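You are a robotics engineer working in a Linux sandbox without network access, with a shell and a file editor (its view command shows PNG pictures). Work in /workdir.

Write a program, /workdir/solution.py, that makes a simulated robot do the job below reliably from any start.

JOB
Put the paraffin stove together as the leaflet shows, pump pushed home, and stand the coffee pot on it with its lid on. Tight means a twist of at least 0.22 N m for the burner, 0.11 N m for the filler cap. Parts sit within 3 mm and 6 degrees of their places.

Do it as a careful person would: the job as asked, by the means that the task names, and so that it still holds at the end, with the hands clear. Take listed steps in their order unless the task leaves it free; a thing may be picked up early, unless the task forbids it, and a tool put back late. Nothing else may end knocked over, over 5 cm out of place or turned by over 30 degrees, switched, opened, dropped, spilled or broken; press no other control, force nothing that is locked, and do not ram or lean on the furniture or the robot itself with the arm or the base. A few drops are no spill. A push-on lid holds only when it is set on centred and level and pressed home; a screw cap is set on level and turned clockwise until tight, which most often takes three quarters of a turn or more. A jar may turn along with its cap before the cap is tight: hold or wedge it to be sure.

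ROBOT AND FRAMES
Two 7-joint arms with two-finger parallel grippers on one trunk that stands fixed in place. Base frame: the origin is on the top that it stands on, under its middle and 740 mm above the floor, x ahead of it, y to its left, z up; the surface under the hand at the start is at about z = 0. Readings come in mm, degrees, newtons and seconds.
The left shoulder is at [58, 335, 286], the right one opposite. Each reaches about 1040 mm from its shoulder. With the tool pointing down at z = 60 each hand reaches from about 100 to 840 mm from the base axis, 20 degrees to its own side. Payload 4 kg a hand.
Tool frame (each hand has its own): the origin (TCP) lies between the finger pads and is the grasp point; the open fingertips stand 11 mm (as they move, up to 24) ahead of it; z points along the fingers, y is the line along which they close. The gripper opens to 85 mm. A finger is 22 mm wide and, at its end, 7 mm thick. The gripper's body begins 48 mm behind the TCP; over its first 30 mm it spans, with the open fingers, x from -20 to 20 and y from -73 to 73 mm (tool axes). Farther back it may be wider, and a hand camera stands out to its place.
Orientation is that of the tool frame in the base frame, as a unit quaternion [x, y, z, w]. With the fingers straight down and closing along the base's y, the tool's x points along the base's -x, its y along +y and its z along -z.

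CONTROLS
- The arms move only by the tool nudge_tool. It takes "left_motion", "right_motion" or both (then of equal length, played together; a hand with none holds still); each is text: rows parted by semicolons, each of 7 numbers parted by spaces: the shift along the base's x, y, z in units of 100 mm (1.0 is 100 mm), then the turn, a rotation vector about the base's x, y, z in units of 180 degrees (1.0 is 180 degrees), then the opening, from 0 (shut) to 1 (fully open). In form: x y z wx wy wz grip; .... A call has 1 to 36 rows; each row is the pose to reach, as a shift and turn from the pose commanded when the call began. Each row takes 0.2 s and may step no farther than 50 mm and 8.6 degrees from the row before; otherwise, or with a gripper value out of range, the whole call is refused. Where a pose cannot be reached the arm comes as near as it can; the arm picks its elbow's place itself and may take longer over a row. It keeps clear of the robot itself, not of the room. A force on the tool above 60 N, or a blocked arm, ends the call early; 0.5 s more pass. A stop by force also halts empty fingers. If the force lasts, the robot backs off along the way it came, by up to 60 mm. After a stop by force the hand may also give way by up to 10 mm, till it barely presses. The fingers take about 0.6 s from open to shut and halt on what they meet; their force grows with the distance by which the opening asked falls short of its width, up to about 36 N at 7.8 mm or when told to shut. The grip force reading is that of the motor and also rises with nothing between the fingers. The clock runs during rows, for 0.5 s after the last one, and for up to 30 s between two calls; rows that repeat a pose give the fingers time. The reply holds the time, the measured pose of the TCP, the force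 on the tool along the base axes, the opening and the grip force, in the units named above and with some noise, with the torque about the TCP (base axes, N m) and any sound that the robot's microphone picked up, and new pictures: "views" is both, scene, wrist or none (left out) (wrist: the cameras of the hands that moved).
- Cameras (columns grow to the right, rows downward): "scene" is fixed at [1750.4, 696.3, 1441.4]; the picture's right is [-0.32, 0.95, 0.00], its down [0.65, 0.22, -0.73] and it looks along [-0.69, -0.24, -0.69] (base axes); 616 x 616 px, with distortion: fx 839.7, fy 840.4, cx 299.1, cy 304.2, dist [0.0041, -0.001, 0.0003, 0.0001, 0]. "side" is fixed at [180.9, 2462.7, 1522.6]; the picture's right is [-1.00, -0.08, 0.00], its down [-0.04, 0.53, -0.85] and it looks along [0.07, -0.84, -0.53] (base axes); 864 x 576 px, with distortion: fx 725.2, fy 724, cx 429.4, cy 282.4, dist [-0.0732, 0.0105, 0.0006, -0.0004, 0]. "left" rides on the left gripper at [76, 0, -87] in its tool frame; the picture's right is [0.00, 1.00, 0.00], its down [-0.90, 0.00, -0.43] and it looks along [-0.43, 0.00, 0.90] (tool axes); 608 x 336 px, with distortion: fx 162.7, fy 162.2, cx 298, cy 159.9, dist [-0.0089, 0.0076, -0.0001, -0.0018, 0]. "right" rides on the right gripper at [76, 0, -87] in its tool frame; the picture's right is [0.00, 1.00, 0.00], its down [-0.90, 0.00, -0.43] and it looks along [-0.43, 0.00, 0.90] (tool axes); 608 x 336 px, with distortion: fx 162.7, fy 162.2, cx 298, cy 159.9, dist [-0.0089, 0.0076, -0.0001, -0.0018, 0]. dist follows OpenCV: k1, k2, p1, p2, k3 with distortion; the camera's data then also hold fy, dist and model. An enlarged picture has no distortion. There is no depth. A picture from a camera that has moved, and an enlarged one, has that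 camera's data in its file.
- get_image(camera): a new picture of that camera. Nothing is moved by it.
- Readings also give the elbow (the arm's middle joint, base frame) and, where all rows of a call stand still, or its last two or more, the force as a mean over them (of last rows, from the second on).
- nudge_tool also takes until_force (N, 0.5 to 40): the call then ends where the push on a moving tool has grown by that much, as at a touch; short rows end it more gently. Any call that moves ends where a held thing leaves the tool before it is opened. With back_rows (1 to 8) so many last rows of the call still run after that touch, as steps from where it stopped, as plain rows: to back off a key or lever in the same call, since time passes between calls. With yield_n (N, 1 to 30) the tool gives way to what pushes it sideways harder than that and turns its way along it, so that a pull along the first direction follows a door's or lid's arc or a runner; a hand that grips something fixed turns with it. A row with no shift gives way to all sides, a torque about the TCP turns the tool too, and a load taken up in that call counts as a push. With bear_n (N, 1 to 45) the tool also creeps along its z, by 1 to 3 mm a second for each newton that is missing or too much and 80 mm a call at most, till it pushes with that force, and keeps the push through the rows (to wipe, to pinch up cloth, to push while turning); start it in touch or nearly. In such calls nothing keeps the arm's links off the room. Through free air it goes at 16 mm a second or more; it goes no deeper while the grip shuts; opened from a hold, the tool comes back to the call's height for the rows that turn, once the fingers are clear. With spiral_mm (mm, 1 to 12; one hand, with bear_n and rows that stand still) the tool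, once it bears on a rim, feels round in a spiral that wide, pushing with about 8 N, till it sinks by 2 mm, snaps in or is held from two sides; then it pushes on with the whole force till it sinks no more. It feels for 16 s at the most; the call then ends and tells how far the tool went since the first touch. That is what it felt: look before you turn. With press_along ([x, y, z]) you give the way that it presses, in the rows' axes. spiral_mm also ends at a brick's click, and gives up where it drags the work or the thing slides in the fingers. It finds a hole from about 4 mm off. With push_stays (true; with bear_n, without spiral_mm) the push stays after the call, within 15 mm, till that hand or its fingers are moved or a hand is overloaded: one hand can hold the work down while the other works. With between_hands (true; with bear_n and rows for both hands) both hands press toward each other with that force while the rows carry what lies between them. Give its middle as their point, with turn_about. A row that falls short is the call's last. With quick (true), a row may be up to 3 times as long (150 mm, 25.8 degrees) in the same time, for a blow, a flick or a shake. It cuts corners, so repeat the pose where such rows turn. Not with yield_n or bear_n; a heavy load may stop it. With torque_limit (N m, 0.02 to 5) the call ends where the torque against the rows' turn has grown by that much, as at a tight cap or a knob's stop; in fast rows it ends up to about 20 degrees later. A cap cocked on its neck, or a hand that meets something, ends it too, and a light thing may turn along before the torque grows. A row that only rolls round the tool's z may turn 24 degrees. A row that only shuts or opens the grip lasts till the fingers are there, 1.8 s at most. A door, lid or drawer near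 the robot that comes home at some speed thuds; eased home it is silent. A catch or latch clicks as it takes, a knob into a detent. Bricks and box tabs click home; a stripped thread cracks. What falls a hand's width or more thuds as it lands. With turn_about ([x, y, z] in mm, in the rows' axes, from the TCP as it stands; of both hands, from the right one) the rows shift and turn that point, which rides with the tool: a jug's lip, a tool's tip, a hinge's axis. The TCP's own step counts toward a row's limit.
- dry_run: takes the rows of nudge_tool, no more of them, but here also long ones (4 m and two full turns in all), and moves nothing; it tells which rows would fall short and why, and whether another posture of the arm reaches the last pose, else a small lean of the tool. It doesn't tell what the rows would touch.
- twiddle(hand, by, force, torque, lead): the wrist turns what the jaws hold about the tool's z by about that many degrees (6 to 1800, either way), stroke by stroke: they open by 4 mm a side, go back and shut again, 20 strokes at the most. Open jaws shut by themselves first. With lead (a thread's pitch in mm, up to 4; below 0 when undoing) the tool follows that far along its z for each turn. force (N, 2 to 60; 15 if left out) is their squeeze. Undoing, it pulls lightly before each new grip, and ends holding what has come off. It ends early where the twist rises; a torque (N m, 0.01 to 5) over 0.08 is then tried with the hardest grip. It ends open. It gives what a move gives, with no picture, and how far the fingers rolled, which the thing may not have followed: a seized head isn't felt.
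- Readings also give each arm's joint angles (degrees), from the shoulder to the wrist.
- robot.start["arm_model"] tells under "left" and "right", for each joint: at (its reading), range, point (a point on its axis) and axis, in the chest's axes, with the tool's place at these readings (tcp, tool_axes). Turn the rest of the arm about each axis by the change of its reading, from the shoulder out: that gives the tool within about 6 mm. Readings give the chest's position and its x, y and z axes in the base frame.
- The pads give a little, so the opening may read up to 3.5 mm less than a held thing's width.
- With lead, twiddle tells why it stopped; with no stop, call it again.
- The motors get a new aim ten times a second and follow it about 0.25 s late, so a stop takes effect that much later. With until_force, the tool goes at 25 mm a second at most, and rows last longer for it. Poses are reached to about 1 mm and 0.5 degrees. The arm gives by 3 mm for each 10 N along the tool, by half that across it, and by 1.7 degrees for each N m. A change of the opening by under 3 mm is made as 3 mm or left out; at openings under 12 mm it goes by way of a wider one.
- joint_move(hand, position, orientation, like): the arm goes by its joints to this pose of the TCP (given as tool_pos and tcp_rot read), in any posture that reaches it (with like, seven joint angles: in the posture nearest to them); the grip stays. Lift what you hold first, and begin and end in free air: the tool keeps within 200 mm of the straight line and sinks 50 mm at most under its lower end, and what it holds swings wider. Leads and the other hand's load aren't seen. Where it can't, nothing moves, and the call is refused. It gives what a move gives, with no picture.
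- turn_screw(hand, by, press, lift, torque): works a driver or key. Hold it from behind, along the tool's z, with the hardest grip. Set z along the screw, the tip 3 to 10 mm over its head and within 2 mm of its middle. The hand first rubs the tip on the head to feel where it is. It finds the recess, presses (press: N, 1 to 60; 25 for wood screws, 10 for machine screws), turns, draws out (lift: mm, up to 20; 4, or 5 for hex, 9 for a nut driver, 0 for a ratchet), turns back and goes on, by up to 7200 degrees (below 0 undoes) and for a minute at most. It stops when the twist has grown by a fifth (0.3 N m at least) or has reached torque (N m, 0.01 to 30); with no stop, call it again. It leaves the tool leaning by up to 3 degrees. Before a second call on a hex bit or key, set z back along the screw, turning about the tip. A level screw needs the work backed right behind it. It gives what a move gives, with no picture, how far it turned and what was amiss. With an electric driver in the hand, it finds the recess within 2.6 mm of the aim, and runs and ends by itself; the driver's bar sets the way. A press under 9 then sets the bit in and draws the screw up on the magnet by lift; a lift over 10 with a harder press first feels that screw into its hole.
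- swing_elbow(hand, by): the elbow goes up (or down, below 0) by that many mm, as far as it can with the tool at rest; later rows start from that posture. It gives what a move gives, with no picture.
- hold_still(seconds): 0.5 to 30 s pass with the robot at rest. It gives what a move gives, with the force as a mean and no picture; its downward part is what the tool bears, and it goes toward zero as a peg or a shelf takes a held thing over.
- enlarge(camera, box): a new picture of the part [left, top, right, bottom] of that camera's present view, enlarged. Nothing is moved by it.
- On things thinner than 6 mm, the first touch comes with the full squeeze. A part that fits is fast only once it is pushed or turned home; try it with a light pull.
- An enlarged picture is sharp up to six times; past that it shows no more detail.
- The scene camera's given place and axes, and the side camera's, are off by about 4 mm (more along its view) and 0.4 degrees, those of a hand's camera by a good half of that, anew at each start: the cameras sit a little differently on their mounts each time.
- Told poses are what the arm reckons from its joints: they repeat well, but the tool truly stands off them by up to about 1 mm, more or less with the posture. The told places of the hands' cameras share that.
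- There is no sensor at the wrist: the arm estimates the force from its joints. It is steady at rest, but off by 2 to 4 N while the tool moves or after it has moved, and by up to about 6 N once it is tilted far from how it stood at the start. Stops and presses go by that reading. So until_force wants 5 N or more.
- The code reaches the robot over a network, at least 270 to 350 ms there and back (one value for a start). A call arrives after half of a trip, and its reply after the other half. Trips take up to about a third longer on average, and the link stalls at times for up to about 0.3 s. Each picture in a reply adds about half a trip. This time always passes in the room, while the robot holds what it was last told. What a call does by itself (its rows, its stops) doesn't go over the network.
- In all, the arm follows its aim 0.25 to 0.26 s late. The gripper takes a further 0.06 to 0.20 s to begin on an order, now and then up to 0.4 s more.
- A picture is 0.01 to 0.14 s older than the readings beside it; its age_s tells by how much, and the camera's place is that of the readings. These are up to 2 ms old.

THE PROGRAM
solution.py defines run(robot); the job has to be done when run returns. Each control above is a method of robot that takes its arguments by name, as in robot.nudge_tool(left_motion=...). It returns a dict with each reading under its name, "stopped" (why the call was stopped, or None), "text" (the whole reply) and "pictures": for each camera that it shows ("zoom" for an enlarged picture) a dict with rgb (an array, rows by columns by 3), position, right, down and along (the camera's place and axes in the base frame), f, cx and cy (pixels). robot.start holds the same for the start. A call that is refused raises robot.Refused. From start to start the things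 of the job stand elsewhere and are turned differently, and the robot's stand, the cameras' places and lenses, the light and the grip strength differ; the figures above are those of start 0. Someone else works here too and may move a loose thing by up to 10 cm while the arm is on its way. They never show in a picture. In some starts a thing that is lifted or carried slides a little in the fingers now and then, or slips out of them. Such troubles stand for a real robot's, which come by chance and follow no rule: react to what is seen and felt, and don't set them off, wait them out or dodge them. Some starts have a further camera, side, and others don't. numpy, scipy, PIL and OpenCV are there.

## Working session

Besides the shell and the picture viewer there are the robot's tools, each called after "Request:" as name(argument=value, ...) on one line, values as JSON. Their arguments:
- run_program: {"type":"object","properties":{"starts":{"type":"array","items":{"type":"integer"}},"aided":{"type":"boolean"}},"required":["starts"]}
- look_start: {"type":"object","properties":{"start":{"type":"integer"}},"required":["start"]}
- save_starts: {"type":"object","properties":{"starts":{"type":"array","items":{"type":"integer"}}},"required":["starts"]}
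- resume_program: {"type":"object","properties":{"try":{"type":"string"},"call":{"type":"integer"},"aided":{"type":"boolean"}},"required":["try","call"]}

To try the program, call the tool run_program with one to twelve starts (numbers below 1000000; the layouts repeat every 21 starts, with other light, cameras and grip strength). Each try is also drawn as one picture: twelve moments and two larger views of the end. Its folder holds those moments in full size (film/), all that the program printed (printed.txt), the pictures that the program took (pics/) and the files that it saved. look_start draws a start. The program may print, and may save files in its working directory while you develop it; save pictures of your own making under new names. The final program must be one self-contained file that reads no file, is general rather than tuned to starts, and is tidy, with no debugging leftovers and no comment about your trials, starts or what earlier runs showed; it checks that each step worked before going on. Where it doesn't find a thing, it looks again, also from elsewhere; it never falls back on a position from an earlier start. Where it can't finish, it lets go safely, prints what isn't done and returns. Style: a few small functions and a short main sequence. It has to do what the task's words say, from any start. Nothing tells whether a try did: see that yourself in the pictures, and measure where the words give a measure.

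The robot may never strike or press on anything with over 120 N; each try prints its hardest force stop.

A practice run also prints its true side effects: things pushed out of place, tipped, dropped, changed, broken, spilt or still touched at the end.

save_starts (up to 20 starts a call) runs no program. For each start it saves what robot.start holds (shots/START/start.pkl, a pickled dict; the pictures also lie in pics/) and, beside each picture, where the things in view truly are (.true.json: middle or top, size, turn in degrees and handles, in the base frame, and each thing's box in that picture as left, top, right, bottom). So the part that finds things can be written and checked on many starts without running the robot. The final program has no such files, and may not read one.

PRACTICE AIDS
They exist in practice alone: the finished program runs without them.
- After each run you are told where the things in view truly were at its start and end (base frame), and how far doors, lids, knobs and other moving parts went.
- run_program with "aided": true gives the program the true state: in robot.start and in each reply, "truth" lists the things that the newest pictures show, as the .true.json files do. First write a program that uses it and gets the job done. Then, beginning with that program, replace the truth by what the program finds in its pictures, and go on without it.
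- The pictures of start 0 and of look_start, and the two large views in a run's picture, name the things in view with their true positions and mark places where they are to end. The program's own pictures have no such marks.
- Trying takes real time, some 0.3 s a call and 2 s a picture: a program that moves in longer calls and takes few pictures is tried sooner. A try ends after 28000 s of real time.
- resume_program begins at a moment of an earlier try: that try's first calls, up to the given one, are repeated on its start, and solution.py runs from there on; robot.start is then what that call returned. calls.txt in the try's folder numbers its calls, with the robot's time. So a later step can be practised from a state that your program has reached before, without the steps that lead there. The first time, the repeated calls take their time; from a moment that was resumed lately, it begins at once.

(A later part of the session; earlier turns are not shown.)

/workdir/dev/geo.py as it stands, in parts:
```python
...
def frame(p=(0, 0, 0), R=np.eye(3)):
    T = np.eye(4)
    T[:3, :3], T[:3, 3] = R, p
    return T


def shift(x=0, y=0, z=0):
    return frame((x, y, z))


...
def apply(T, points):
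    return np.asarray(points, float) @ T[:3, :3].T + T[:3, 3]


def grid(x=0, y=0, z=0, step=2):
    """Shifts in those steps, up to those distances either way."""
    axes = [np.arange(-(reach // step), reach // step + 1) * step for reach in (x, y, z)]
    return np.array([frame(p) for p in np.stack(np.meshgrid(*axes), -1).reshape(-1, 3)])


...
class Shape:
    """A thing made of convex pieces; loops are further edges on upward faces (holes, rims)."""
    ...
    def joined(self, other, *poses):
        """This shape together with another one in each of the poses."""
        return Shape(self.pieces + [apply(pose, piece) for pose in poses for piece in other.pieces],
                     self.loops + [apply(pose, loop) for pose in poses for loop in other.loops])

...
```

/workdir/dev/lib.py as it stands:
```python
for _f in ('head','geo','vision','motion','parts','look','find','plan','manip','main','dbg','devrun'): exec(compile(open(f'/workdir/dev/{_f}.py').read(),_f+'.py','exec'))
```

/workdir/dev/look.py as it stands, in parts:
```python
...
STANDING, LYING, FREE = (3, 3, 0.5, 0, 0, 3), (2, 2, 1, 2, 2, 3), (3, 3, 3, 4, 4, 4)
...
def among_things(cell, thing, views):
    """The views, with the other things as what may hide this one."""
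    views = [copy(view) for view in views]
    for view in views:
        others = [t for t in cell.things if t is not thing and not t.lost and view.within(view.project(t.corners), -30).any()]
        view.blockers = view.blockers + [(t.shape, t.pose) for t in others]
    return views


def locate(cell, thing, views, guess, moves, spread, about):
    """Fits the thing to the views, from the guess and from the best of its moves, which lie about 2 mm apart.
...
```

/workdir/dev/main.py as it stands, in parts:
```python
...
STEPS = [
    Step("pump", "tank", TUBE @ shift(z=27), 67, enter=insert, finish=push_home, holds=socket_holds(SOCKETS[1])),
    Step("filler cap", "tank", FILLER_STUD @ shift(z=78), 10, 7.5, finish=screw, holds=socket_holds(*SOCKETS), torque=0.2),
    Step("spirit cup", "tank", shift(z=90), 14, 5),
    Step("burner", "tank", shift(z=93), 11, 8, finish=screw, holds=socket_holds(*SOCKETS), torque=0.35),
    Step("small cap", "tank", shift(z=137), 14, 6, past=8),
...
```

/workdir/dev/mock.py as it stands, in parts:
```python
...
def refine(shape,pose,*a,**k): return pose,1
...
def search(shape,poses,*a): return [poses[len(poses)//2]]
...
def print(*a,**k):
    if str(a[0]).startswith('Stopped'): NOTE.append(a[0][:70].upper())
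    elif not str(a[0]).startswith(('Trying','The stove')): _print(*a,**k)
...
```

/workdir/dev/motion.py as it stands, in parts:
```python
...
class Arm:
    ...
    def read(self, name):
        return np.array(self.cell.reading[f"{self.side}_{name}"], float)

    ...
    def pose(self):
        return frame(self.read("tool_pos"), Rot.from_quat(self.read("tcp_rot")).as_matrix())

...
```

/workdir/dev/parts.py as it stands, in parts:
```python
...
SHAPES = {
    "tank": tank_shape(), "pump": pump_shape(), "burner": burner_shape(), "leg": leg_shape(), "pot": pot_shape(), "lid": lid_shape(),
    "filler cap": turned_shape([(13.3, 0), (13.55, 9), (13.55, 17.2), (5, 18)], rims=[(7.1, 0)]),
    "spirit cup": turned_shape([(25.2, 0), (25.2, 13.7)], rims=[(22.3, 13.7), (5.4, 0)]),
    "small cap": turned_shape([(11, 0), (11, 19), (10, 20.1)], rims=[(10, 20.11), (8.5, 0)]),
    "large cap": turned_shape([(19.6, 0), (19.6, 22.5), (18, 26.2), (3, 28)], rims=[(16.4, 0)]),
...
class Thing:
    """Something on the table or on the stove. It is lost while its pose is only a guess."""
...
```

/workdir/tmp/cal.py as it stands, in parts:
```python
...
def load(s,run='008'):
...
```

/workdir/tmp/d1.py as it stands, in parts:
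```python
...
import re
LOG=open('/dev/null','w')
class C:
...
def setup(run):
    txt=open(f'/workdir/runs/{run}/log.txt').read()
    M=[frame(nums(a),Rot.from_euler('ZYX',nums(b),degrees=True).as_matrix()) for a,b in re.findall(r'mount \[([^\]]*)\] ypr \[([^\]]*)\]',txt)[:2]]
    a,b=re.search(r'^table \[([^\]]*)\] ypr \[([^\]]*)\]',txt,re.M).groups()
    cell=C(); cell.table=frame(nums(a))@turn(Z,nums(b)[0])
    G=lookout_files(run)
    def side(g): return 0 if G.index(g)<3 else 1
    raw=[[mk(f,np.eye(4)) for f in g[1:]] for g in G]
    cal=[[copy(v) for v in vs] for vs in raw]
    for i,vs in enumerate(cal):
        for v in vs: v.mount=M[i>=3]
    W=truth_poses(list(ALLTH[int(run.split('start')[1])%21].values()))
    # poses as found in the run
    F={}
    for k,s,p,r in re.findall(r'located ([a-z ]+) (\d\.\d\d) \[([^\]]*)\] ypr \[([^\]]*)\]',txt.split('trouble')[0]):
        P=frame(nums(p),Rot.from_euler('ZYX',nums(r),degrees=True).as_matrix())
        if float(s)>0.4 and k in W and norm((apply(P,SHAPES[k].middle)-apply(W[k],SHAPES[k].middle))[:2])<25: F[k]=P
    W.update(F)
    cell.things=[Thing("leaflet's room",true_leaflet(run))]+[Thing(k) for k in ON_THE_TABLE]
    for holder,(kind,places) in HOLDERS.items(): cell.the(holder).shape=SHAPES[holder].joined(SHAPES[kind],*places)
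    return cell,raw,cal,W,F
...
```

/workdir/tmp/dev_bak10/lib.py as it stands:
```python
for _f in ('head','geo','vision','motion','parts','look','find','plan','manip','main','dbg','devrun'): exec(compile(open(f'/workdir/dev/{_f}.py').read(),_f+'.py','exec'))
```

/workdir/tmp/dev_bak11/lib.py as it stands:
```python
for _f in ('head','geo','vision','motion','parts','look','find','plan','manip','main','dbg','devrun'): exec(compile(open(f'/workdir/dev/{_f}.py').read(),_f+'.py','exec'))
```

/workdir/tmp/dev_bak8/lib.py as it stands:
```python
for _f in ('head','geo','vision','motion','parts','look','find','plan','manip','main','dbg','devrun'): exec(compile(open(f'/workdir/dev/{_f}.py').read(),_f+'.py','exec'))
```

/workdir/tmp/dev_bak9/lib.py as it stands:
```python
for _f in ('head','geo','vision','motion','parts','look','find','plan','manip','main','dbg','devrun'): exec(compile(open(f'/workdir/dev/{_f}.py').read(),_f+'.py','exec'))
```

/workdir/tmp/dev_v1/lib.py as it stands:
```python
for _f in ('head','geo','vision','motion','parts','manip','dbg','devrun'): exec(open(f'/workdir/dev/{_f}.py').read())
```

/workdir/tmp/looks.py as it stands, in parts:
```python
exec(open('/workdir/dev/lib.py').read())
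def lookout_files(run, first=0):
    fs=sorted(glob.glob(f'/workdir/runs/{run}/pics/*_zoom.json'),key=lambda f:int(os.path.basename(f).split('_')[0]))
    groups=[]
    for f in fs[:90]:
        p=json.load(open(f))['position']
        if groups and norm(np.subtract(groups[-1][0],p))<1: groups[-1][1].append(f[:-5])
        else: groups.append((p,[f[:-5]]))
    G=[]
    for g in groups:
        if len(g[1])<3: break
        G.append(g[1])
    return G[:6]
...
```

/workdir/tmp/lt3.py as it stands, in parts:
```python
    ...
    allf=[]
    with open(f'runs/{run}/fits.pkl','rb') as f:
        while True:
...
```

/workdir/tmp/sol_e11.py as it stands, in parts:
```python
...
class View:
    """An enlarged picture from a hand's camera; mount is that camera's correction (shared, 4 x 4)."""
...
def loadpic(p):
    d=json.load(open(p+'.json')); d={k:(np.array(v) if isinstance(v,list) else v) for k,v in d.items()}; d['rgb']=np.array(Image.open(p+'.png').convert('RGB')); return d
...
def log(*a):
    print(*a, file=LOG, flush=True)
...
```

View /workdir/tmp/m.png

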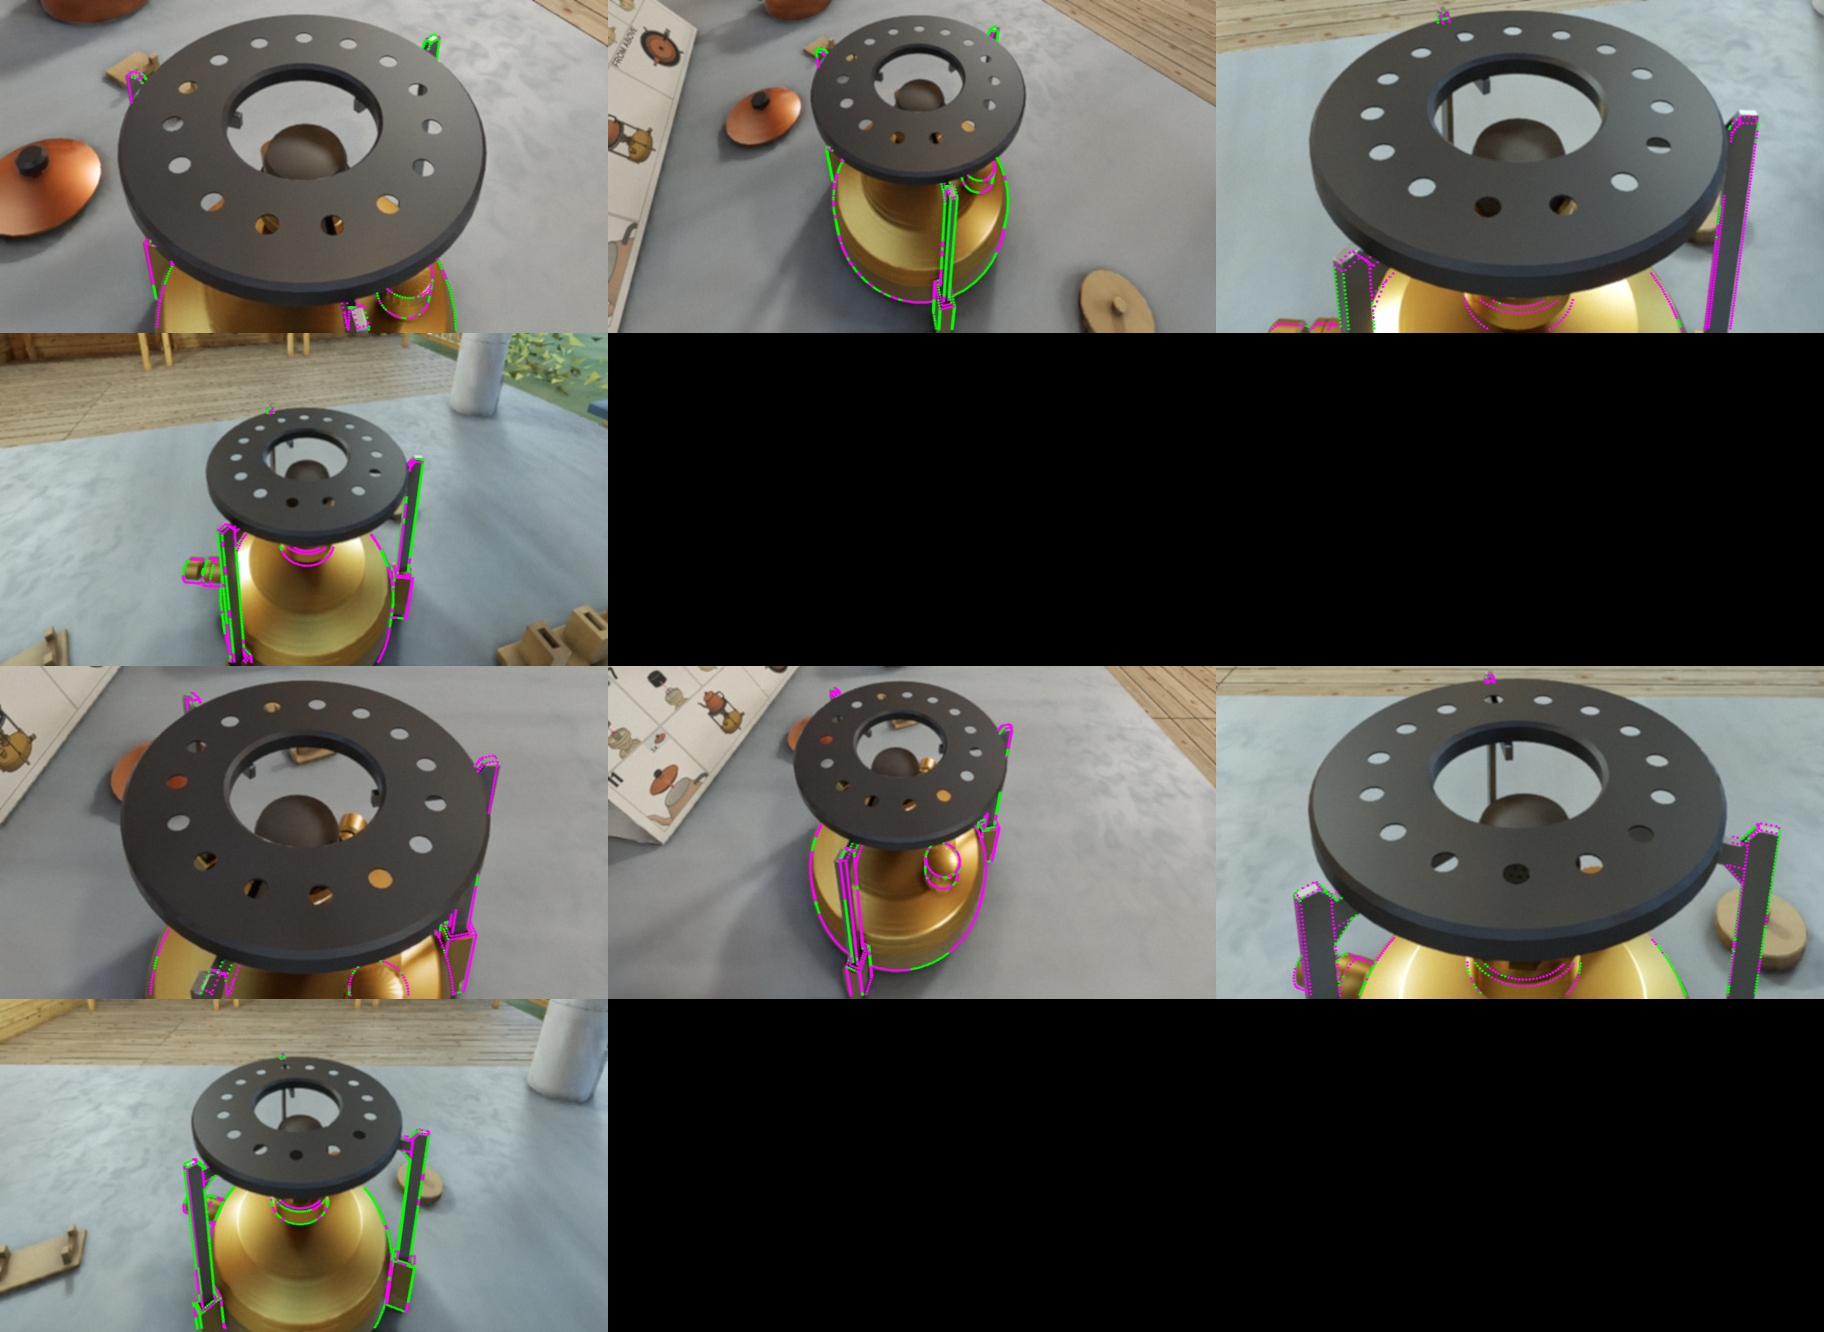

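```bash
cd /workdir && ls runs/035_start223/ | grep -v "^fit[0-9]" ; ls runs/035_start223/pics | wc -l; ls runs/035_start223/pics | tail -3; cat runs/035_start223/pics/$(ls runs/035_start223/pics | grep json | tail -1); echo; grep -E "^== leg" runs/035_start223/log.txt | cut -c1-130; tail -5 runs/035_start223/printed.txt | cut -c1-600
```

```text
calls.txt
film
film.png
fits.pkl
log.txt
pics
printed.txt
solution.py
1016
994_zoom.png
995_zoom.json
995_zoom.png
{"position": [557.7, 199.4, 334.2], "right": [1.0, -0.0038, 0.0038], "down": [-0.0049, -0.3339, 0.9426], "along": [-0.0023, -0.9426, -0.3339], "f": 319.0, "cx": 313.1, "cy": 314.7, "age_s": 0.013}
== leg off 1.1 (limit 2.5) z -0.4 mm 1.3 deg [0.65 0.34 0.16] ypr [ 0.39 -1.19  0.23] world [-0.7 -0.8 -0.4] base [556.34 -12.76  
== leg off 0.9 (limit 2.5) z -0.4 mm 1.0 deg [ 0.27 -0.02 -0.03] ypr [ 0.53 -0.82 -0.11] world [ 0.9 -0.2 -0.4] base [557.94 -11.1
== leg off 0.6 (limit 2.5) z -0.1 mm 1.3 deg [0.99 0.12 0.44] ypr [ 0.6  -1.12 -0.2 ] world [ 0.   0.6 -0.1] base [556.02 -10.41  
Trying again: the ring is not seen in the middle of its place.
Trying again: the pot is not where it was.
Trying again: the pot is not where it was.
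Trying again: the pot is not seen in the middle of its place.
The stove is put together and the pot stands on it with its lid on.
```

```bash
cd /workdir && cat > tmp/rp.py <<'E'
exec(open('/workdir/dev/lib.py').read())
import re
LOG=open('/dev/null','w')
def keep(*a): pass
def nums(s): return [float(x) for x in s.split()]
def P(a,b): return frame(nums(a),Rot.from_euler('ZYX',nums(b),degrees=True).as_matrix())
class C:
    hands=[]
    def the(s,k): return next(t for t in s.things if t.kind==k)
class Run:
    def __init__(s,run):
        s.d=f'/workdir/runs/{run}'; s.fits=[]
        with open(s.d+'/fits.pkl','rb') as f:
            while True:
                try: s.fits.append(pickle.load(f))
                except EOFError: break
        fs=sorted(glob.glob(s.d+'/pics/*_zoom.json'),key=lambda f:int(os.path.basename(f).split('_')[0]))
        J=[json.load(open(f)) for f in fs]; s.files=[f[:-5] for f in fs]; s.key=np.array([[*j['position'],j['f'],j['cx'],j['cy']] for j in J])
        s.lines=open(s.d+'/log.txt').read().split('\n')
        # fit number of every line
        n=0; s.nof=[]; s.picof={}; k=0
        for l in s.lines:
            if ' enlarge ' in l: k+=1
            if l.startswith(('   located','   mount')): n+=1; s.picof[n]=k
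            s.nof.append(n)
        s.mounts=[P(a,b) for a,b in re.findall(r'mount \[([^\]]*)\] ypr \[([^\]]*)\]','\n'.join(s.lines))]
        shape=SHAPES['tank']; legs=[P(*re.search(r'deg \[([^\]]*)\] ypr \[([^\]]*)\]',l).groups()) for i,l in enumerate(s.lines) if l.startswith('== leg') and 'FAILED' not in s.lines[i+1]]
        s.legs=legs
        for st in STEPS[:9]:
            shape=shape.joined(SHAPES[st.kind],st.seat@legs[STEPS.index(st)-6] if st.kind=='leg' else st.seat)
        s.stove=shape
    def views(s,n):
        f=s.fits[n-1]; out=[]
        for v in f['views']:
            d=np.abs(s.key-[*v['told'][:3,3],v['f'],*v['centre']]).max(1)+1e-4*np.abs(np.arange(len(s.key))-s.picof[n])
            view=View(loadpic(s.files[d.argmin()]),v['mount'].copy())
            view.blockers=[(Shape(p,step=500),T) for p,T in v['blockers'] if len(p) in (4,5) and (abs(T-np.eye(4)).max()<1e-9 or len(p)==5 and len(p[0])==16)]
            out.append(view)
        return out
    def sits(s,kinds=('ring','pot')):
        for i,l in enumerate(s.lines):
            if l.startswith('== ') and l.split()[1] in kinds:
                yield l.split()[1],s.nof[i],np.array(nums(re.search(r'world \[([^\]]*)\]',l).group(1)))
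END={221:((310.1,3.8),(310,3),(310,3)),223:((555.7,-10.6),(555,-13),(555,-11)),224:((218.9,79.4),(220,77),(218,78)),226:((439.7,-180.4),(439,-179),(440,-179)),
     229:((314.2,0.9),(313,2),(314,1)),231:((402.2,164.3),(403,163),(401,163)),232:((278.8,77.4),(279,78),(279,78)),235:((417.8,-40.2),(418,-40),(418,-39)),239:((160.9,81.1),(161,80),(161,81))}
E
cat > tmp/rp1.py <<'E'
exec(open('/workdir/tmp/rp.py').read())
def measure(R,kind,n,others,variant):
    V=R.views(n-1); base=Thing('tank',R.fits[n-2]['pose']); base.shape=R.stove
    thing=Thing(kind,R.fits[n-1]['pose']); cell=C(); cell.things=[base,thing]+[Thing(k,p) for k,p in others.items() if k!=kind]
    pairs=[V[:2],V[2:]] if len(V)==4 else [V]; info=[]
    for pair in pairs:
        m0=pair[0].mount.copy(); pair[0].mount=pair[1].mount=m0.copy()
        for reach,play in variant['steps']:
            sc=refine(base.shape,base.pose,among_things(cell,base,pair),np.zeros(6),reach,mount=pair[0].mount,play=play)[1]
        d=inv(m0)@pair[0].mount; info.append(f'{sc:.2f}/{norm(d[:3,3]):.1f}')
    goal=base.pose@shift(z=176 if kind=='ring' else 186)
    sc=locate(cell,thing,[p[0] for p in pairs],goal,grid(6,6,14 if variant['z']>1 else 0),variant.get('spread',FREE),frame(apply(goal,thing.shape.middle)))
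    return thing.middle-apply(goal,thing.shape.middle),sc,info
VAR=[dict(steps=[(2,.7)],z=3),dict(steps=[(6,2),(2,1)],z=3),dict(steps=[(6,2),(2,1)],z=0,spread=(3,3,.05,.05,.05,4))]
for s in map(int,sys.argv[1:]):
    R=Run(f'035_start{s}'); e=np.array(END[s]); print(s,'true ring',e[1]-e[0],'pot',e[2]-e[0]); 
    S=list(R.sits())
    for j,(kind,n,w) in enumerate(S):
        others={}
        if kind=='pot': others['ring']=[R.fits[m-1]['pose'] for k,m,_ in S[:j] if k=='ring'][-1]
        elif j and j+1<len(S) and S[j+1][0]=='pot' and S[j+1][1]-n<=2: others['pot']=R.fits[S[j+1][1]-1]['pose']
        res=[measure(R,kind,n,others,v) for v in VAR]
        print(f'  {kind:4s} {n} log {w}',*[f'| {r[0].round(1)} {r[1]:.2f} {" ".join(r[2]) if i<2 else ""}' for i,r in enumerate(res)],flush=True)
E
(OMP_NUM_THREADS=1 timeout 570 python3 tmp/rp1.py 223 226 229 > tmp/o0.txt 2>&1 & OMP_NUM_THREADS=1 timeout 570 python3 tmp/rp1.py 224 221 231 > tmp/o1.txt 2>&1; wait); cat tmp/o0.txt tmp/o1.txt | sed 's/  */ /g'
```

```text
Traceback (most recent call last):
 File "/workdir/tmp/rp1.py", line 16, in <module>
 R=Run(f'035_start{s}'); e=np.array(END[s]); print(s,'true ring',e[1]-e[0],'pot',e[2]-e[0]);
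 File "<string>", line 30, in __init__
ValueError: The truth value of an array with more than one element is ambiguous. Use a.any() or a.all()
Traceback (most recent call last):
 File "/workdir/tmp/rp1.py", line 16, in <module>
 R=Run(f'035_start{s}'); e=np.array(END[s]); print(s,'true ring',e[1]-e[0],'pot',e[2]-e[0]);
 File "<string>", line 30, in __init__
ValueError: The truth value of an array with more than one element is ambiguous. Use a.any() or a.all()
```

```bash
cd /workdir && python3 - <<'E'
s=open('tmp/rp.py').read()
s=s.replace("for st in STEPS[:9]:","for i,st in enumerate(STEPS[:9]):").replace("legs[STEPS.index(st)-6]","legs[i-6]")
open('tmp/rp.py','w').write(s)
E
(OMP_NUM_THREADS=1 timeout 570 python3 tmp/rp1.py 223 226 229 > tmp/o0.txt 2>&1 & OMP_NUM_THREADS=1 timeout 570 python3 tmp/rp1.py 224 221 231 > tmp/o1.txt 2>&1; wait); cat tmp/o0.txt tmp/o1.txt | sed 's/  */ /g'
```

```text
223 true ring [-0.7 -2.4] pot [-0.7 -0.4]
 ring 120 log [0.8 1.3 0.2] | [0.9 1.3 0.2] 0.63 0.54/2.1 0.56/1.8 | [0.8 1.5 0.2] 0.60 0.55/2.8 0.56/2.0 | [ 0.9 1.5 -0. ] 0.54 
 ring 122 log [0.9 1.6 0.6] | [0.9 1.6 0.6] 0.76 0.56/1.5 0.55/1.6 | [1. 1.5 0.5] 0.76 0.56/1.8 0.55/1.5 | [1. 1.3 0.2] 0.70 
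 ring 130 log [1.8 0.3 1.9] | [1.8 0.2 1.9] 0.46 0.34/1.2 0.57/1.7 | [ 3. -1.3 -0.5] 0.46 0.53/3.2 0.57/2.4 | [ 2.6 -4.5 0.1] 0.35 
 ring 132 log [ 2.4 -2.6 1.3] | [ 2.4 -2.3 1.3] 0.57 0.32/2.1 0.53/1.9 | [ 2.7 -4.2 0.3] 0.64 0.49/4.9 0.54/2.7 | [ 2.8 -4.2 0.1] 0.60 
 ring 142 log [-0.3 0.2 1.7] | [-0.3 0.2 1.6] 0.51 0.39/1.6 0.56/2.1 | [-0.4 -0.3 1.2] 0.48 0.46/0.9 0.56/2.6 | [-0.2 -1.4 0.1] 0.35 
 ring 144 log [-1.3 0.5 1.2] | [-1.3 0.6 1.2] 0.57 0.36/2.1 0.50/2.3 | [-0.8 -1. 0.5] 0.59 0.43/6.9 0.53/4.1 | [-0.7 -1.2 0.2] 0.55 
 ring 151 log [-1.2 -0.4 0.6] | [-1.2 -0.5 0.7] 0.44 0.51/3.7 0.51/3.6 | [-1.4 -0.5 1. ] 0.41 0.51/4.5 0.52/5.2 | [-1.2 -0.6 0.1] 0.37 
 ring 158 log [-1.2 -0.1 0.6] | [-1.2 -0.1 0.6] 0.52 0.49/4.6 0.51/3.1 | [-1.5 -0.3 1.1] 0.49 0.49/5.4 0.51/3.9 | [-0.9 -0.5 0.1] 0.41 
 pot 170 log [-2. -0.1 1.4] | [ 0.1 -0.7 2.1] 0.37 0.42/1.4 0.57/1.3 | [ 0.2 -0.7 2.2] 0.33 0.55/6.1 0.58/2.2 | [-2. -0.1 1.4] 0.00 
 ring 172 log [-0.5 -0.2 1.1] | [-0.5 -0.2 1.1] 0.62 0.39/2.8 0.57/2.3 | [-1.3 -2.1 -0.5] 0.59 0.52/7.4 0.57/3.0 | [-1.3 -1.9 -0. ] 0.54 
 pot 174 log [-0.3 -1.9 1.6] | [-0.3 -1.9 1.6] 0.44 0.43/2.4 0.57/2.2 | [-0.4 -2.8 1.6] 0.36 0.55/7.1 0.59/3.1 | [-0.3 -1.9 1.6] 0.00 
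 ring 176 log [-0.4 -0.2 1.2] | [-0.4 -0.2 1.2] 0.39 0.38/3.2 0.56/2.5 | [-1.3 -2.1 0.2] 0.32 0.50/7.5 0.57/3.2 | [-1.5 -2. -0. ] 0.32 
 pot 184 log [ 0.8 -1.7 0.9] | [ 0.1 -0.7 0.2] 0.41 0.50/1.5 0.57/4.3 | [-0.2 0.1 0.9] 0.40 0.60/2.9 0.58/5.6 | [-0.8 -0.2 -0.1] 0.35 
 ring 186 log [-0.7 -1.3 0.7] | [-0.7 -1.4 0.7] 0.66 0.41/2.8 0.54/1.2 | [-0.4 -1.4 0.6] 0.66 0.52/3.6 0.55/1.6 | [-0.2 -1. 0.1] 0.56 
 pot 188 log [-1.3 0.3 2. ] | [-1.3 0.2 2. ] 0.42 0.36/1.7 0.57/1.2 | [-0.5 0.3 2.2] 0.35 0.55/3.9 0.57/1.8 | [-1.3 0.3 2. ] 0.00 
 ring 198 log [-0.4 -1.7 0.6] | [-0.3 -1.7 0.5] 0.70 0.49/1.7 0.55/1.2 | [-0.3 -1.6 0.5] 0.67 0.50/2.2 0.56/1.7 | [-0.4 -2. 0.1] 0.59 
 pot 200 log [-0.9 -0.1 1.5] | [-0.9 -0.2 1.4] 0.34 0.53/1.9 0.55/1.3 | [-0.8 -0.1 1.4] 0.34 0.53/2.3 0.56/1.7 | [-0.9 -0.1 1.5] 0.00 
226 true ring [-0.7 1.4] pot [0.3 1.4]
 ring 112 log [ 0.6 -1.2 -0.5] | [ 0.6 -1.2 -0.6] 0.73 0.60/1.2 0.64/1.9 | [ 0.5 -1.3 -0.5] 0.65 0.61/1.7 0.65/2.4 | [ 0.5 -1.4 -0.2] 0.59 
 ring 114 log [ 0.5 -1.3 0.1] | [ 0.5 -1.3 0. ] 0.75 0.60/0.8 0.64/1.5 | [ 0.7 -1.4 -0.1] 0.73 0.61/1.5 0.64/1.9 | [ 0.7 -1.5 -0. ] 0.73 
 ring 122 log [-0.3 1.3 -0.1] | [-0.3 1.3 -0.1] 0.70 0.55/1.5 0.61/0.9 | [-0.2 0.8 -0.3] 0.66 0.54/2.2 0.61/1.0 | [-0.3 0.8 -0.1] 0.63 
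 ring 124 log [-0.3 1.2 0.1] | [-0.3 1.2 0.1] 0.63 0.49/1.2 0.61/0.8 | [-0.2 1.2 0.1] 0.62 0.49/1.2 0.61/1.1 | [-0.3 1.1 -0. ] 0.59 
 pot 132 log [0.3 0.7 1.3] | [0.3 0.7 1.3] 0.46 0.58/1.3 0.60/0.5 | [0.4 0.5 1.5] 0.45 0.60/2.0 0.60/0.6 | [0.8 1. 0.2] 0.38 
 ring 134 log [-0.4 1.3 -0.2] | [-0.5 1.3 -0.2] 0.68 0.60/1.4 0.60/1.6 | [-0.4 1.2 -0.2] 0.67 0.60/1.7 0.60/2.1 | [-0.4 1.2 0. ] 0.66 
 pot 136 log [0.4 1.2 0.3] | [0.4 1.3 0.3] 0.50 0.64/1.4 0.61/1.4 | [0.4 1.1 0.4] 0.50 0.64/1.8 0.61/1.9 | [0.5 1.1 0.1] 0.49 
 ring 146 log [-0.9 1.7 -1.1] | [-0.9 1.7 -1.1] 0.55 0.55/1.6 0.59/1.7 | [-1. 1.4 -1.1] 0.55 0.54/2.6 0.60/2.0 | [-0.3 1.4 0. ] 0.57 
 pot 148 log [0.5 1.8 0.8] | [0.6 1.8 1. ] 0.36 0.56/1.7 0.63/1.6 | [0.7 1.6 1.5] 0.36 0.57/2.9 0.63/2.0 | [0.5 1.8 0.8] 0.00 
229 true ring [-1.2 1.1] pot [-0.2 0.1]
 ring 96 log [-0.7 0.3 0.1] | [-0.7 0.3 0.1] 0.75 0.59/1.2 0.61/0.7 | [-0.7 0.3 0.1] 0.75 0.59/1.5 0.61/0.8 | [-0.7 0.3 0. ] 0.72 
 ring 98 log [-0.5 0.5 0.1] | [-0.5 0.5 0.1] 0.77 0.58/0.8 0.63/0.9 | [-0.5 0.5 0.1] 0.74 0.57/0.9 0.63/1.1 | [-0.5 0.5 0. ] 0.71 
 pot 106 log [0.4 0.2 0.3] | [0.4 0.2 0.3] 0.56 0.47/1.0 0.62/1.4 | [0.7 0.3 0.5] 0.56 0.48/2.2 0.63/2.2 | [0.7 0.2 0.2] 0.53 
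 ring 108 log [-0.8 0.5 -0.1] | [-0.8 0.5 -0. ] 0.75 0.58/1.8 0.63/0.8 | [-0.7 0.5 -0.1] 0.73 0.59/2.3 0.63/0.9 | [-0.6 0.4 -0. ] 0.72 
 pot 110 log [-0.2 -0.2 1.1] | [-0.2 -0.2 1.1] 0.43 0.60/1.9 0.65/1.0 | [-0.2 -0.3 1. ] 0.43 0.61/2.5 0.65/1.2 | [ 0.3 -0.7 0.1] 0.37 
 ring 120 log [-0.8 0.5 0.1] | [-0.9 0.5 0.1] 0.71 0.58/0.7 0.60/0.7 | [-0.9 0.5 0. ] 0.70 0.58/0.9 0.60/0.9 | [-0.9 0.6 -0. ] 0.69 
 pot 122 log [-0. -0.5 1.3] | [ 0. -0.5 1.2] 0.36 0.62/0.6 0.63/0.8 | [-0. -0.6 1.2] 0.36 0.62/0.8 0.63/1.3 | [ 0. -0.6 0. ] 0.29 
224 true ring [ 1.1 -2.4] pot [-0.9 -1.4]
 ring 109 log [-0.6 -0.3 -0.3] | [-0.7 -0.3 -0.2] 0.72 0.61/2.1 0.60/1.7 | [-0.9 -0.2 -0.3] 0.67 0.60/2.7 0.62/2.5 | [-0.7 -0.5 -0. ] 0.58 
 ring 111 log [ 0. -0.6 0. ] | [-0. -0.6 0. ] 0.65 0.56/2.3 0.56/1.8 | [-0. -0.5 0. ] 0.65 0.56/2.8 0.56/2.4 | [ 0. -0.5 0. ] 0.62 
 ring 123 log [-0.3 -0.8 0. ] | [-0.3 -0.8 0. ] 0.75 0.58/2.1 0.65/1.6 | [-0.3 -0.7 -0. ] 0.74 0.58/2.8 0.65/2.2 | [-0.2 -0.6 -0. ] 0.66 
 pot 131 log [-0.2 -0. 1.2] | [-0.6 0. 1.3] 0.43 0.32/1.2 0.60/3.2 | [-0.5 1.9 0.9] 0.42 0.49/4.3 0.61/5.8 | [-0.6 1.7 0.1] 0.36 
 ring 133 log [-1.3 -1.7 -0.3] | [-1.3 -1.7 -0.4] 0.79 0.54/2.1 0.69/2.0 | [-0.5 -0.8 0.6] 0.64 0.57/5.6 0.69/2.5 | [-1. -0.7 0. ] 0.55 
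 pot 135 log [-1.2 2.4 0.5] | [-1.2 2.4 0.4] 0.46 0.57/2.0 0.70/1.9 | [-0.7 3. 0.5] 0.44 0.60/5.3 0.70/2.4 | [-0.8 3.4 0.1] 0.39 
 ring 137 log [-1.3 -1.7 -0.2] | [-1.3 -1.7 -0.2] 0.45 0.53/2.2 0.66/1.9 | [-0.7 -0.9 0.4] 0.37 0.55/5.0 0.67/2.3 | [-1.3 -0.5 0. ] 0.33 
 ring 149 log [ 1.3 -0.1 -0.2] | [ 1.3 -0.1 -0.3] 0.58 0.56/0.7 0.65/2.1 | [ 1.4 0. -0.2] 0.55 0.55/0.9 0.67/2.6 | [ 1.2 -0.2 -0. ] 0.49 
 ring 151 log [ 2.8 0.5 -0.6] | [ 2.9 0.4 -0.5] 0.67 0.58/2.2 0.59/4.0 | [ 3. 0.7 -0.9] 0.63 0.59/2.7 0.63/5.0 | [ 2.7 0.4 -0.2] 0.56 
 ring 159 log [ 1.3 -0.4 0.7] | [ 1.4 -0.5 0.8] 0.70 0.51/2.2 0.53/2.6 | [ 1.2 -0. 2. ] 0.57 0.51/5.1 0.53/4.8 | [0. 0.5 0. ] 0.47 
 ring 161 log [ 0.5 -0.4 0. ] | [ 0.5 -0.4 0.1] 0.65 0.53/1.9 0.49/1.4 | [-0.1 0.5 -0.1] 0.52 0.55/3.6 0.51/3.9 | [-0. 0.5 -0. ] 0.51 
 pot 169 log [-0.1 -0.5 0.1] | [-0.1 -0.5 0. ] 0.46 0.51/2.0 0.48/2.6 | [0.8 0. 2.8] 0.45 0.56/4.3 0.55/6.8 | [-0.5 -0.1 0. ] 0.35 
 ring 171 log [ 1.2 -0.9 0.4] | [ 1.3 -0.9 0.3] 0.73 0.52/3.6 0.57/2.9 | [ 1.9 -0.5 -0.5] 0.65 0.54/4.5 0.61/4.1 | [ 1.8 -0.5 -0. ] 0.61 
 pot 173 log [-0.8 -0.5 1. ] | [-0.7 -0.5 1. ] 0.47 0.55/3.5 0.57/2.2 | [ 0.2 0.7 -0.2] 0.43 0.58/5.0 0.64/3.3 | [ 0.3 0.7 -0. ] 0.42 
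 ring 178 log [ 1.2 -0.9 0.3] | [ 1.3 -0.9 0.3] 0.72 0.52/3.7 0.54/3.3 | [ 2.1 -0.3 -0.7] 0.63 0.54/5.0 0.60/4.5 | [ 1.9 -0.4 -0. ] 0.57 
 pot 180 log [-0.6 -0.5 0.7] | [-0.6 -0.4 0.7] 0.47 0.56/3.7 0.56/2.3 | [ 0.4 0.7 -0.4] 0.42 0.59/5.3 0.65/3.4 | [ 0.2 0.6 -0. ] 0.40 
 ring 190 log [ 0.4 -0.8 -0.1] | [ 0.4 -0.7 -0. ] 0.67 0.59/4.3 0.62/3.2 | [ 0.5 -0.5 0.1] 0.65 0.61/5.6 0.63/4.4 | [ 0.2 -0.1 -0. ] 0.59 
 pot 192 log [-1.9 0.5 0.7] | [-1.5 0.6 0.4] 0.38 0.59/4.1 0.63/2.2 | [-1.6 1. 0.3] 0.38 0.61/5.1 0.64/3.0 | [-2. 0.9 0. ] 0.37 
221 true ring [-0.1 -0.8] pot [-0.1 -0.8]
 ring 98 log [-0.1 -0.4 -0.2] | [-0.1 -0.4 -0.2] 0.76 0.61/2.5 0.60/2.2 | [-0.1 -0.3 -0.2] 0.74 0.61/2.9 0.61/3.6 | [-0.2 -0.4 -0.1] 0.74 
 ring 100 log [-0. -0.2 -0.2] | [-0. -0.3 -0.2] 0.74 0.64/2.3 0.65/2.0 | [-0. -0.3 -0.1] 0.73 0.63/2.6 0.65/2.2 | [-0.1 -0.3 -0. ] 0.73 
 pot 108 log [-0.2 -0.4 0.5] | [-0.2 -0.4 0.5] 0.54 0.64/0.4 0.63/2.0 | [-0.3 -0.2 0.6] 0.54 0.64/1.3 0.63/2.8 | [-0.4 -0.2 0.1] 0.52 
 ring 110 log [ 0.4 -0.7 0.2] | [ 0.4 -0.7 0.2] 0.70 0.59/1.9 0.61/0.6 | [ 0.4 -0.6 0.3] 0.71 0.59/2.2 0.62/0.7 | [ 0.2 -0.8 0.1] 0.64 
 pot 112 log [-0.3 -0.5 0.9] | [-0.3 -0.5 1. ] 0.41 0.62/1.5 0.66/0.4 | [-0.3 -0.4 1. ] 0.41 0.62/1.9 0.66/0.5 | [-0. -0.7 0.1] 0.38 
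 ring 122 log [ 0.3 -0.4 -0.2] | [ 0.3 -0.4 -0.1] 0.76 0.60/1.8 0.63/2.7 | [ 0.2 -0.4 -0.1] 0.79 0.60/2.4 0.64/3.6 | [ 0.2 -0.4 -0. ] 0.78 
 pot 124 log [ 0. -0.6 0.8] | [ 0. -0.6 0.8] 0.40 0.61/1.8 0.63/2.8 | [-0.1 -0.6 0.9] 0.40 0.61/2.4 0.63/3.7 | [-0.2 -0.6 0.2] 0.35 
231 true ring [ 0.8 -1.3] pot [-1.2 -1.3]
 ring 103 log [ 0.9 -0.9 -0.5] | [ 0.9 -0.9 -0.5] 0.77 0.66/0.5 0.66/0.8 | [ 0.9 -0.9 -0.5] 0.77 0.66/0.6 0.66/0.9 | [ 0.9 -1. -0.2] 0.72 
 ring 105 log [ 0.9 -0.8 0.1] | [ 0.9 -0.8 0.1] 0.71 0.64/1.5 0.62/1.5 | [ 0.9 -0.7 0.2] 0.71 0.64/1.8 0.62/1.8 | [ 0.9 -0.8 0.1] 0.69 
 pot 113 log [-0.3 -0.1 -0.1] | [-0.3 -0.1 -0.1] 0.58 0.65/0.3 0.62/0.8 | [-0.4 0.1 -0.1] 0.56 0.65/0.4 0.63/1.4 | [-0.4 0. -0. ] 0.55 
 ring 115 log [ 1.1 -0.9 -0.3] | [ 1.1 -0.9 -0.3] 0.76 0.64/1.0 0.60/1.2 | [ 1.1 -0.9 -0.3] 0.76 0.64/1.2 0.60/1.4 | [ 1. -1. -0.1] 0.72 
 pot 117 log [-0.2 -0.3 0.6] | [-0.2 -0.3 0.6] 0.47 0.66/1.0 0.63/1.5 | [-0.3 -0.4 0.6] 0.48 0.66/1.5 0.64/1.8 | [-0.1 -0.4 0.2] 0.45 
 ring 127 log [ 0.9 -1. -0.2] | [ 0.9 -1. -0.2] 0.79 0.62/0.5 0.64/0.5 | [ 0.9 -1. -0.2] 0.78 0.62/0.6 0.65/0.6 | [ 1. -1.1 -0. ] 0.77 
 pot 129 log [-0.3 -0.9 0.7] | [-0.3 -1. 0.6] 0.40 0.62/0.4 0.68/0.6 | [-0.3 -1. 0.6] 0.41 0.62/0.4 0.68/0.8 | [-0.4 -0.9 0.1] 0.38 
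```

```bash
cd /workdir && cat > tmp/rp2.py <<'E'
exec(open('/workdir/tmp/rp.py').read())
def vec(T): return np.r_[T[:3,3],Rot.from_matrix(T[:3,:3]).as_rotvec(degrees=True)]
for s in map(int,sys.argv[1:]):
    R=Run(f'035_start{s}'); print(s,'mounts',[vec(m).round(2) for m in R.mounts], END[s][0])
    print('\n'.join(l[:140] for l in R.lines if l.startswith(('   mount','   fits'))))
    # views of the tank alone before the legs go on, and all tank positions
    T=[(f['n'],f['pose'][:3,3].round(1),len(f['views']),f['pieces']) for f in R.fits if f['kind']=='tank']
    print(' '.join(f'{n}:{p[0]:.1f},{p[1]:.1f},{p[2]:.1f}' for n,p,k,c in T))
    for side in (0,1):
        D=[]
        for f in R.fits:
            if f['kind'] not in ('tank','cal') and len(f['views'])==2:
                for v in f['views']:
                    d=[np.abs(vec(inv(m)@v['mount'])[3:]).sum() for m in R.mounts]
                    if np.argmin(d)==side and min(d)>1e-3*5 : D.append(vec(inv(R.mounts[side])@v['mount']))
        D=np.array(D); print(' side',side,len(D),'mean',D.mean(0).round(2),'sd',D.std(0).round(2))
E
python3 tmp/rp2.py 223 224 229 231 | sed 's/array//g; s/  */ /g'
```

```text
223 mounts [([ 3.11, -0.51, -2.22, -0.31, 0.14, -0.28]), ([ 0.13, -0.62, -7.49, -0.05, 0.08, 0.15])] (555.7, -10.6)
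 fits [0.41 0.5 0.5 0.5 0.5 0.5 0.5 0.5 0.5 ]
 mount [ 3.11 -0.51 -2.22] ypr [-0.28 0.14 -0.31] tank [556.33 -12.09 -0. ] ypr [-17.92 -0. 0. ] 0.5 7
 fits [0.58 0.58 0.58 0.58 0.58 0.58 0.58 0.58 0.58]
 mount [ 0.13 -0.62 -7.49] ypr [ 0.15 0.08 -0.05] tank [555.65 -10.09 -0. ] ypr [-18.1 -0. 0. ] 0.58 8
3:555.9,-10.0,-0.0 29:557.3,-11.7,1.4 31:557.0,-11.9,1.4 33:556.5,-12.5,1.8 37:554.5,-10.8,0.8 39:554.3,-11.0,0.9 41:553.4,-10.1,-0.4 45:554.3,-9.6,0.4 47:554.3,-9.4,0.5 49:554.1,-9.8,0.4 56:554.2,-11.4,0.4 58:554.1,-11.3,0.3 60:556.0,-12.4,0.1 64:555.8,-11.0,-1.6 66:555.6,-10.8,-1.5 68:555.8,-10.8,-1.4 83:555.8,-10.7,-1.4 85:555.7,-10.8,-1.4 87:555.5,-10.5,-1.4 91:556.2,-12.5,1.0 93:556.1,-12.2,0.9 95:556.3,-12.8,1.1 99:557.7,-10.8,0.9 101:557.9,-11.1,0.8 103:557.9,-11.2,1.0 107:555.7,-10.7,-0.3 109:555.9,-10.5,-0.5 111:556.0,-10.4,-0.5 115:556.0,-10.9,-0.4 117:556.3,-11.0,-0.4 119:556.0,-11.0,-0.3 121:557.0,-11.8,-2.1 125:556.4,-13.3,-0.8 127:556.4,-13.6,-1.1 129:556.4,-13.5,-1.2 131:557.1,-12.4,-0.3 135:556.4,-12.5,-0.8 137:556.5,-12.9,-0.5 139:556.4,-12.8,-0.8 141:556.5,-12.7,-0.2 143:557.3,-11.6,0.4 150:554.9,-10.9,0.5 157:555.1,-11.2,1.0 163:556.8,-12.4,0.6 166:556.5,-12.9,-0.1 169:556.5,-12.9,0.0 171:557.0,-11.9,0.4 173:557.0,-11.7,-0.0 175:556.9,-12.2,0.5 179:555.5,-10.8,0.2 181:555.5,-10.5,-0.2 183:555.8,-11.7,1.0 185:556.4,-12.2,-2.2 187:556.4,-12.2,-2.5 197:556.3,-11.4,-0.4 199:556.2,-11.3,-0.2
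 side 0 63 mean [-0.39 0.77 -0.35 0.12 0.03 0.02] sd [0.82 0.79 1.37 0.17 0.16 0.12]
 side 1 101 mean [ 0.3 0.54 0.07 0.03 -0.05 -0.05] sd [0.96 0.88 1.95 0.08 0.12 0.1 ]
224 mounts [([-0.81, 1.55, -5.67, 0.01, 0.25, 0.36]), ([ 1.09, -0.74, -2.16, -0.09, 0.03, -0.12])] (218.9, 79.4)
 fits [0.64 0.64 0.64 0.64 0.64 0.64 0.64 0.64 0.64]
 mount [-0.81 1.55 -5.67] ypr [0.36 0.25 0.01] tank [299.1 150.28 0. ] ypr [-90.97 -0.02 -0. ] 0.64 11
 fits [0.64 0.64 0.64 0.64 0.64 0.64 0.64 0.64 0.64]
 mount [ 1.09 -0.74 -2.16] ypr [-0.12 0.03 -0.09] tank [299.13 150.31 0. ] ypr [-90.9 -0.02 -0. ] 0.64 7
3:298.9,150.3,0.0 17:298.9,150.5,0.1 18:299.2,150.5,0.5 19:220.2,80.1,35.2 22:220.1,79.2,0.5 24:220.1,79.1,0.5 26:218.9,79.5,0.2 30:219.9,79.5,0.2 32:219.7,79.6,0.3 34:219.9,79.7,0.2 38:219.6,79.7,-0.1 40:219.6,79.8,0.1 42:219.6,79.8,-0.1 49:219.5,79.7,0.1 51:219.5,79.5,-0.0 53:218.9,79.1,0.1 57:219.0,79.3,-0.1 59:218.9,79.6,0.2 61:219.0,79.3,-0.1 65:219.2,79.5,0.4 67:219.1,79.4,0.4 69:219.0,79.5,0.4 73:219.2,79.2,0.8 75:219.1,79.4,0.7 77:218.9,79.4,0.8 81:219.0,79.3,0.2 83:219.0,79.4,0.3 85:219.0,79.3,0.2 96:219.1,78.7,0.9 98:219.0,78.7,0.9 100:218.9,78.8,1.0 104:219.0,79.2,-0.6 106:219.0,79.3,-0.0 108:220.0,78.7,-0.6 110:218.5,79.2,-0.4 114:218.4,80.4,-0.5 117:218.3,80.5,-0.6 122:218.7,79.4,-0.5 126:218.2,80.6,-0.4 128:218.3,80.5,-0.2 130:218.2,80.4,-0.0 132:218.7,79.4,0.1 134:218.8,79.4,0.0 136:218.7,79.1,-0.3 144:219.5,79.6,0.6 146:219.4,79.6,0.6 148:219.0,79.5,0.6 150:218.8,79.6,-0.9 154:218.8,79.2,0.5 156:218.7,79.4,0.3 158:218.5,79.2,0.2 160:218.5,79.5,-0.4 164:217.7,79.4,-1.1 166:217.5,79.4,-1.4 168:217.8,79.0,1.0 170:218.7,79.5,-0.6 172:218.8,79.6,-0.6 177:218.8,79.4,-0.5 179:218.8,79.5,-0.3 189:218.9,79.1,-0.1 191:218.9,79.0,-0.0
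 side 0 66 mean [-0.2 -0.22 0.05 -0.02 -0.01 0.06] sd [0.71 0.86 1.69 0.18 0.12 0.2 ]
 side 1 66 mean [ 0.25 0.54 0.12 0.08 -0.02 -0.03] sd [0.57 1.13 1.52 0.2 0.1 0.12]
229 mounts [([ 0.9 , 0.34, -3.76, -0.04, -0.24, -0.14]), ([ 2.87, -0.13, 0.59, -0.18, 0.02, -0.08])] (314.2, 0.9)
 fits [0.62 0.62 0.62 0.62 0.62 0.62 0.62 0.62 0.62]
 mount [ 0.9 0.34 -3.76] ypr [-0.14 -0.24 -0.04] tank [314.93 0.66 -0. ] ypr [-109.93 0. -0. ] 0.62 8
 fits [0.2 0.62 0.62 0.49 0.62 0.62 0.23 0.62 0.62]
 mount [ 2.87 -0.13 0.59] ypr [-0.08 0.02 -0.18] tank [315.2 0.15 -0. ] ypr [-110.05 0. -0. ] 0.62 7
3:315.3,0.1,-0.0 19:315.0,0.4,0.4 21:315.0,0.3,0.4 23:314.2,1.9,0.2 27:315.1,1.3,-0.4 29:315.1,1.3,-0.3 31:314.4,1.7,-0.5 35:314.4,1.6,0.4 37:314.3,1.8,0.4 39:314.3,2.0,0.3 43:314.0,1.6,-0.0 45:314.4,1.4,0.2 47:314.2,1.7,-0.4 51:314.5,1.3,-0.5 53:314.5,1.4,-0.4 55:314.6,1.4,-0.4 59:314.3,2.1,-0.3 61:314.4,2.1,-0.2 63:314.1,2.2,-0.5 67:314.5,1.7,0.1 69:314.4,1.6,0.2 71:314.3,1.7,0.1 75:314.4,1.2,-0.4 77:314.3,1.3,-0.2 79:314.3,1.1,-0.2 83:314.7,1.3,0.3 85:314.7,1.0,0.2 87:314.8,1.2,0.3 91:314.7,1.4,-0.0 93:314.7,1.5,-0.3 95:314.5,1.8,-0.1 97:313.7,1.7,-1.0 101:314.1,1.6,0.0 103:314.1,1.6,-0.4 105:313.9,2.3,-0.1 107:314.2,1.8,-0.2 109:314.2,1.7,-0.2 119:314.1,2.0,-0.6 121:314.0,2.0,-0.8
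 side 0 50 mean [ 0.14 -0.39 0.17 -0.07 -0. 0.02] sd [0.51 0.62 0.88 0.11 0.06 0.07]
 side 1 48 mean [-0.76 0.15 -0.64 0.02 0.03 0.03] sd [0.85 0.47 1.63 0.08 0.12 0.07]
231 mounts [([-1.46, 1.79, -5.8 , 0.14, 0.11, -0.07]), ([-1.59, -0.65, 3.74, -0.04, 0.01, -0.02])] (402.2, 164.3)
 fits [0.63 0.63 0.63 0.63 0.63 0.63 0.63 0.63 0.63]
 mount [-1.46 1.79 -5.8 ] ypr [-0.07 0.11 0.14] tank [401.18 164.31 -0. ] ypr [-132.75 -0. -0. ] 0.63 11
 fits [0.64 0.64 0.64 0.64 0.64 0.64 0.64 0.64 0.64]
 mount [-1.59 -0.65 3.74] ypr [-0.02 0.01 -0.04] tank [401.69 164.07 -0. ] ypr [-132.74 -0. -0. ] 0.64 9
3:401.2,164.6,-0.0 19:401.0,164.4,-0.1 21:401.0,164.4,-0.1 23:401.2,165.2,0.6 30:401.4,164.6,0.3 32:401.5,164.6,0.5 34:401.5,164.6,0.2 38:401.4,164.4,0.3 40:401.2,164.3,0.3 42:401.4,164.5,0.4 50:401.5,164.8,0.3 52:401.4,164.6,0.5 54:401.6,164.3,0.7 58:401.7,164.8,0.5 60:401.8,164.9,0.3 62:401.7,164.7,0.4 66:401.5,164.1,0.2 68:401.3,164.1,0.2 70:401.4,164.0,0.2 74:401.6,164.2,0.5 76:401.6,164.0,0.6 78:401.7,164.2,0.5 82:401.3,164.4,0.1 84:401.2,164.4,0.1 86:401.2,164.3,0.0 90:401.7,164.5,0.1 92:401.7,164.4,0.2 94:401.5,164.3,0.2 98:401.6,164.2,0.1 100:401.5,164.1,0.3 102:401.5,164.2,0.4 104:401.2,164.2,0.4 108:402.0,164.8,0.6 110:401.7,165.0,0.4 112:401.7,164.8,0.8 114:401.5,163.9,-0.3 116:401.5,163.9,-0.2 126:401.3,164.4,0.0 128:401.3,164.5,-0.1
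 side 0 58 mean [-0.08 0.06 0.6 0.02 0.01 -0.01] sd [0.35 0.63 2.22 0.07 0.08 0.07]
 side 1 52 mean [ 0.03 0.26 -1. 0.01 0. -0.02] sd [0.28 0.48 2.61 0.06 0.06 0.08]
```

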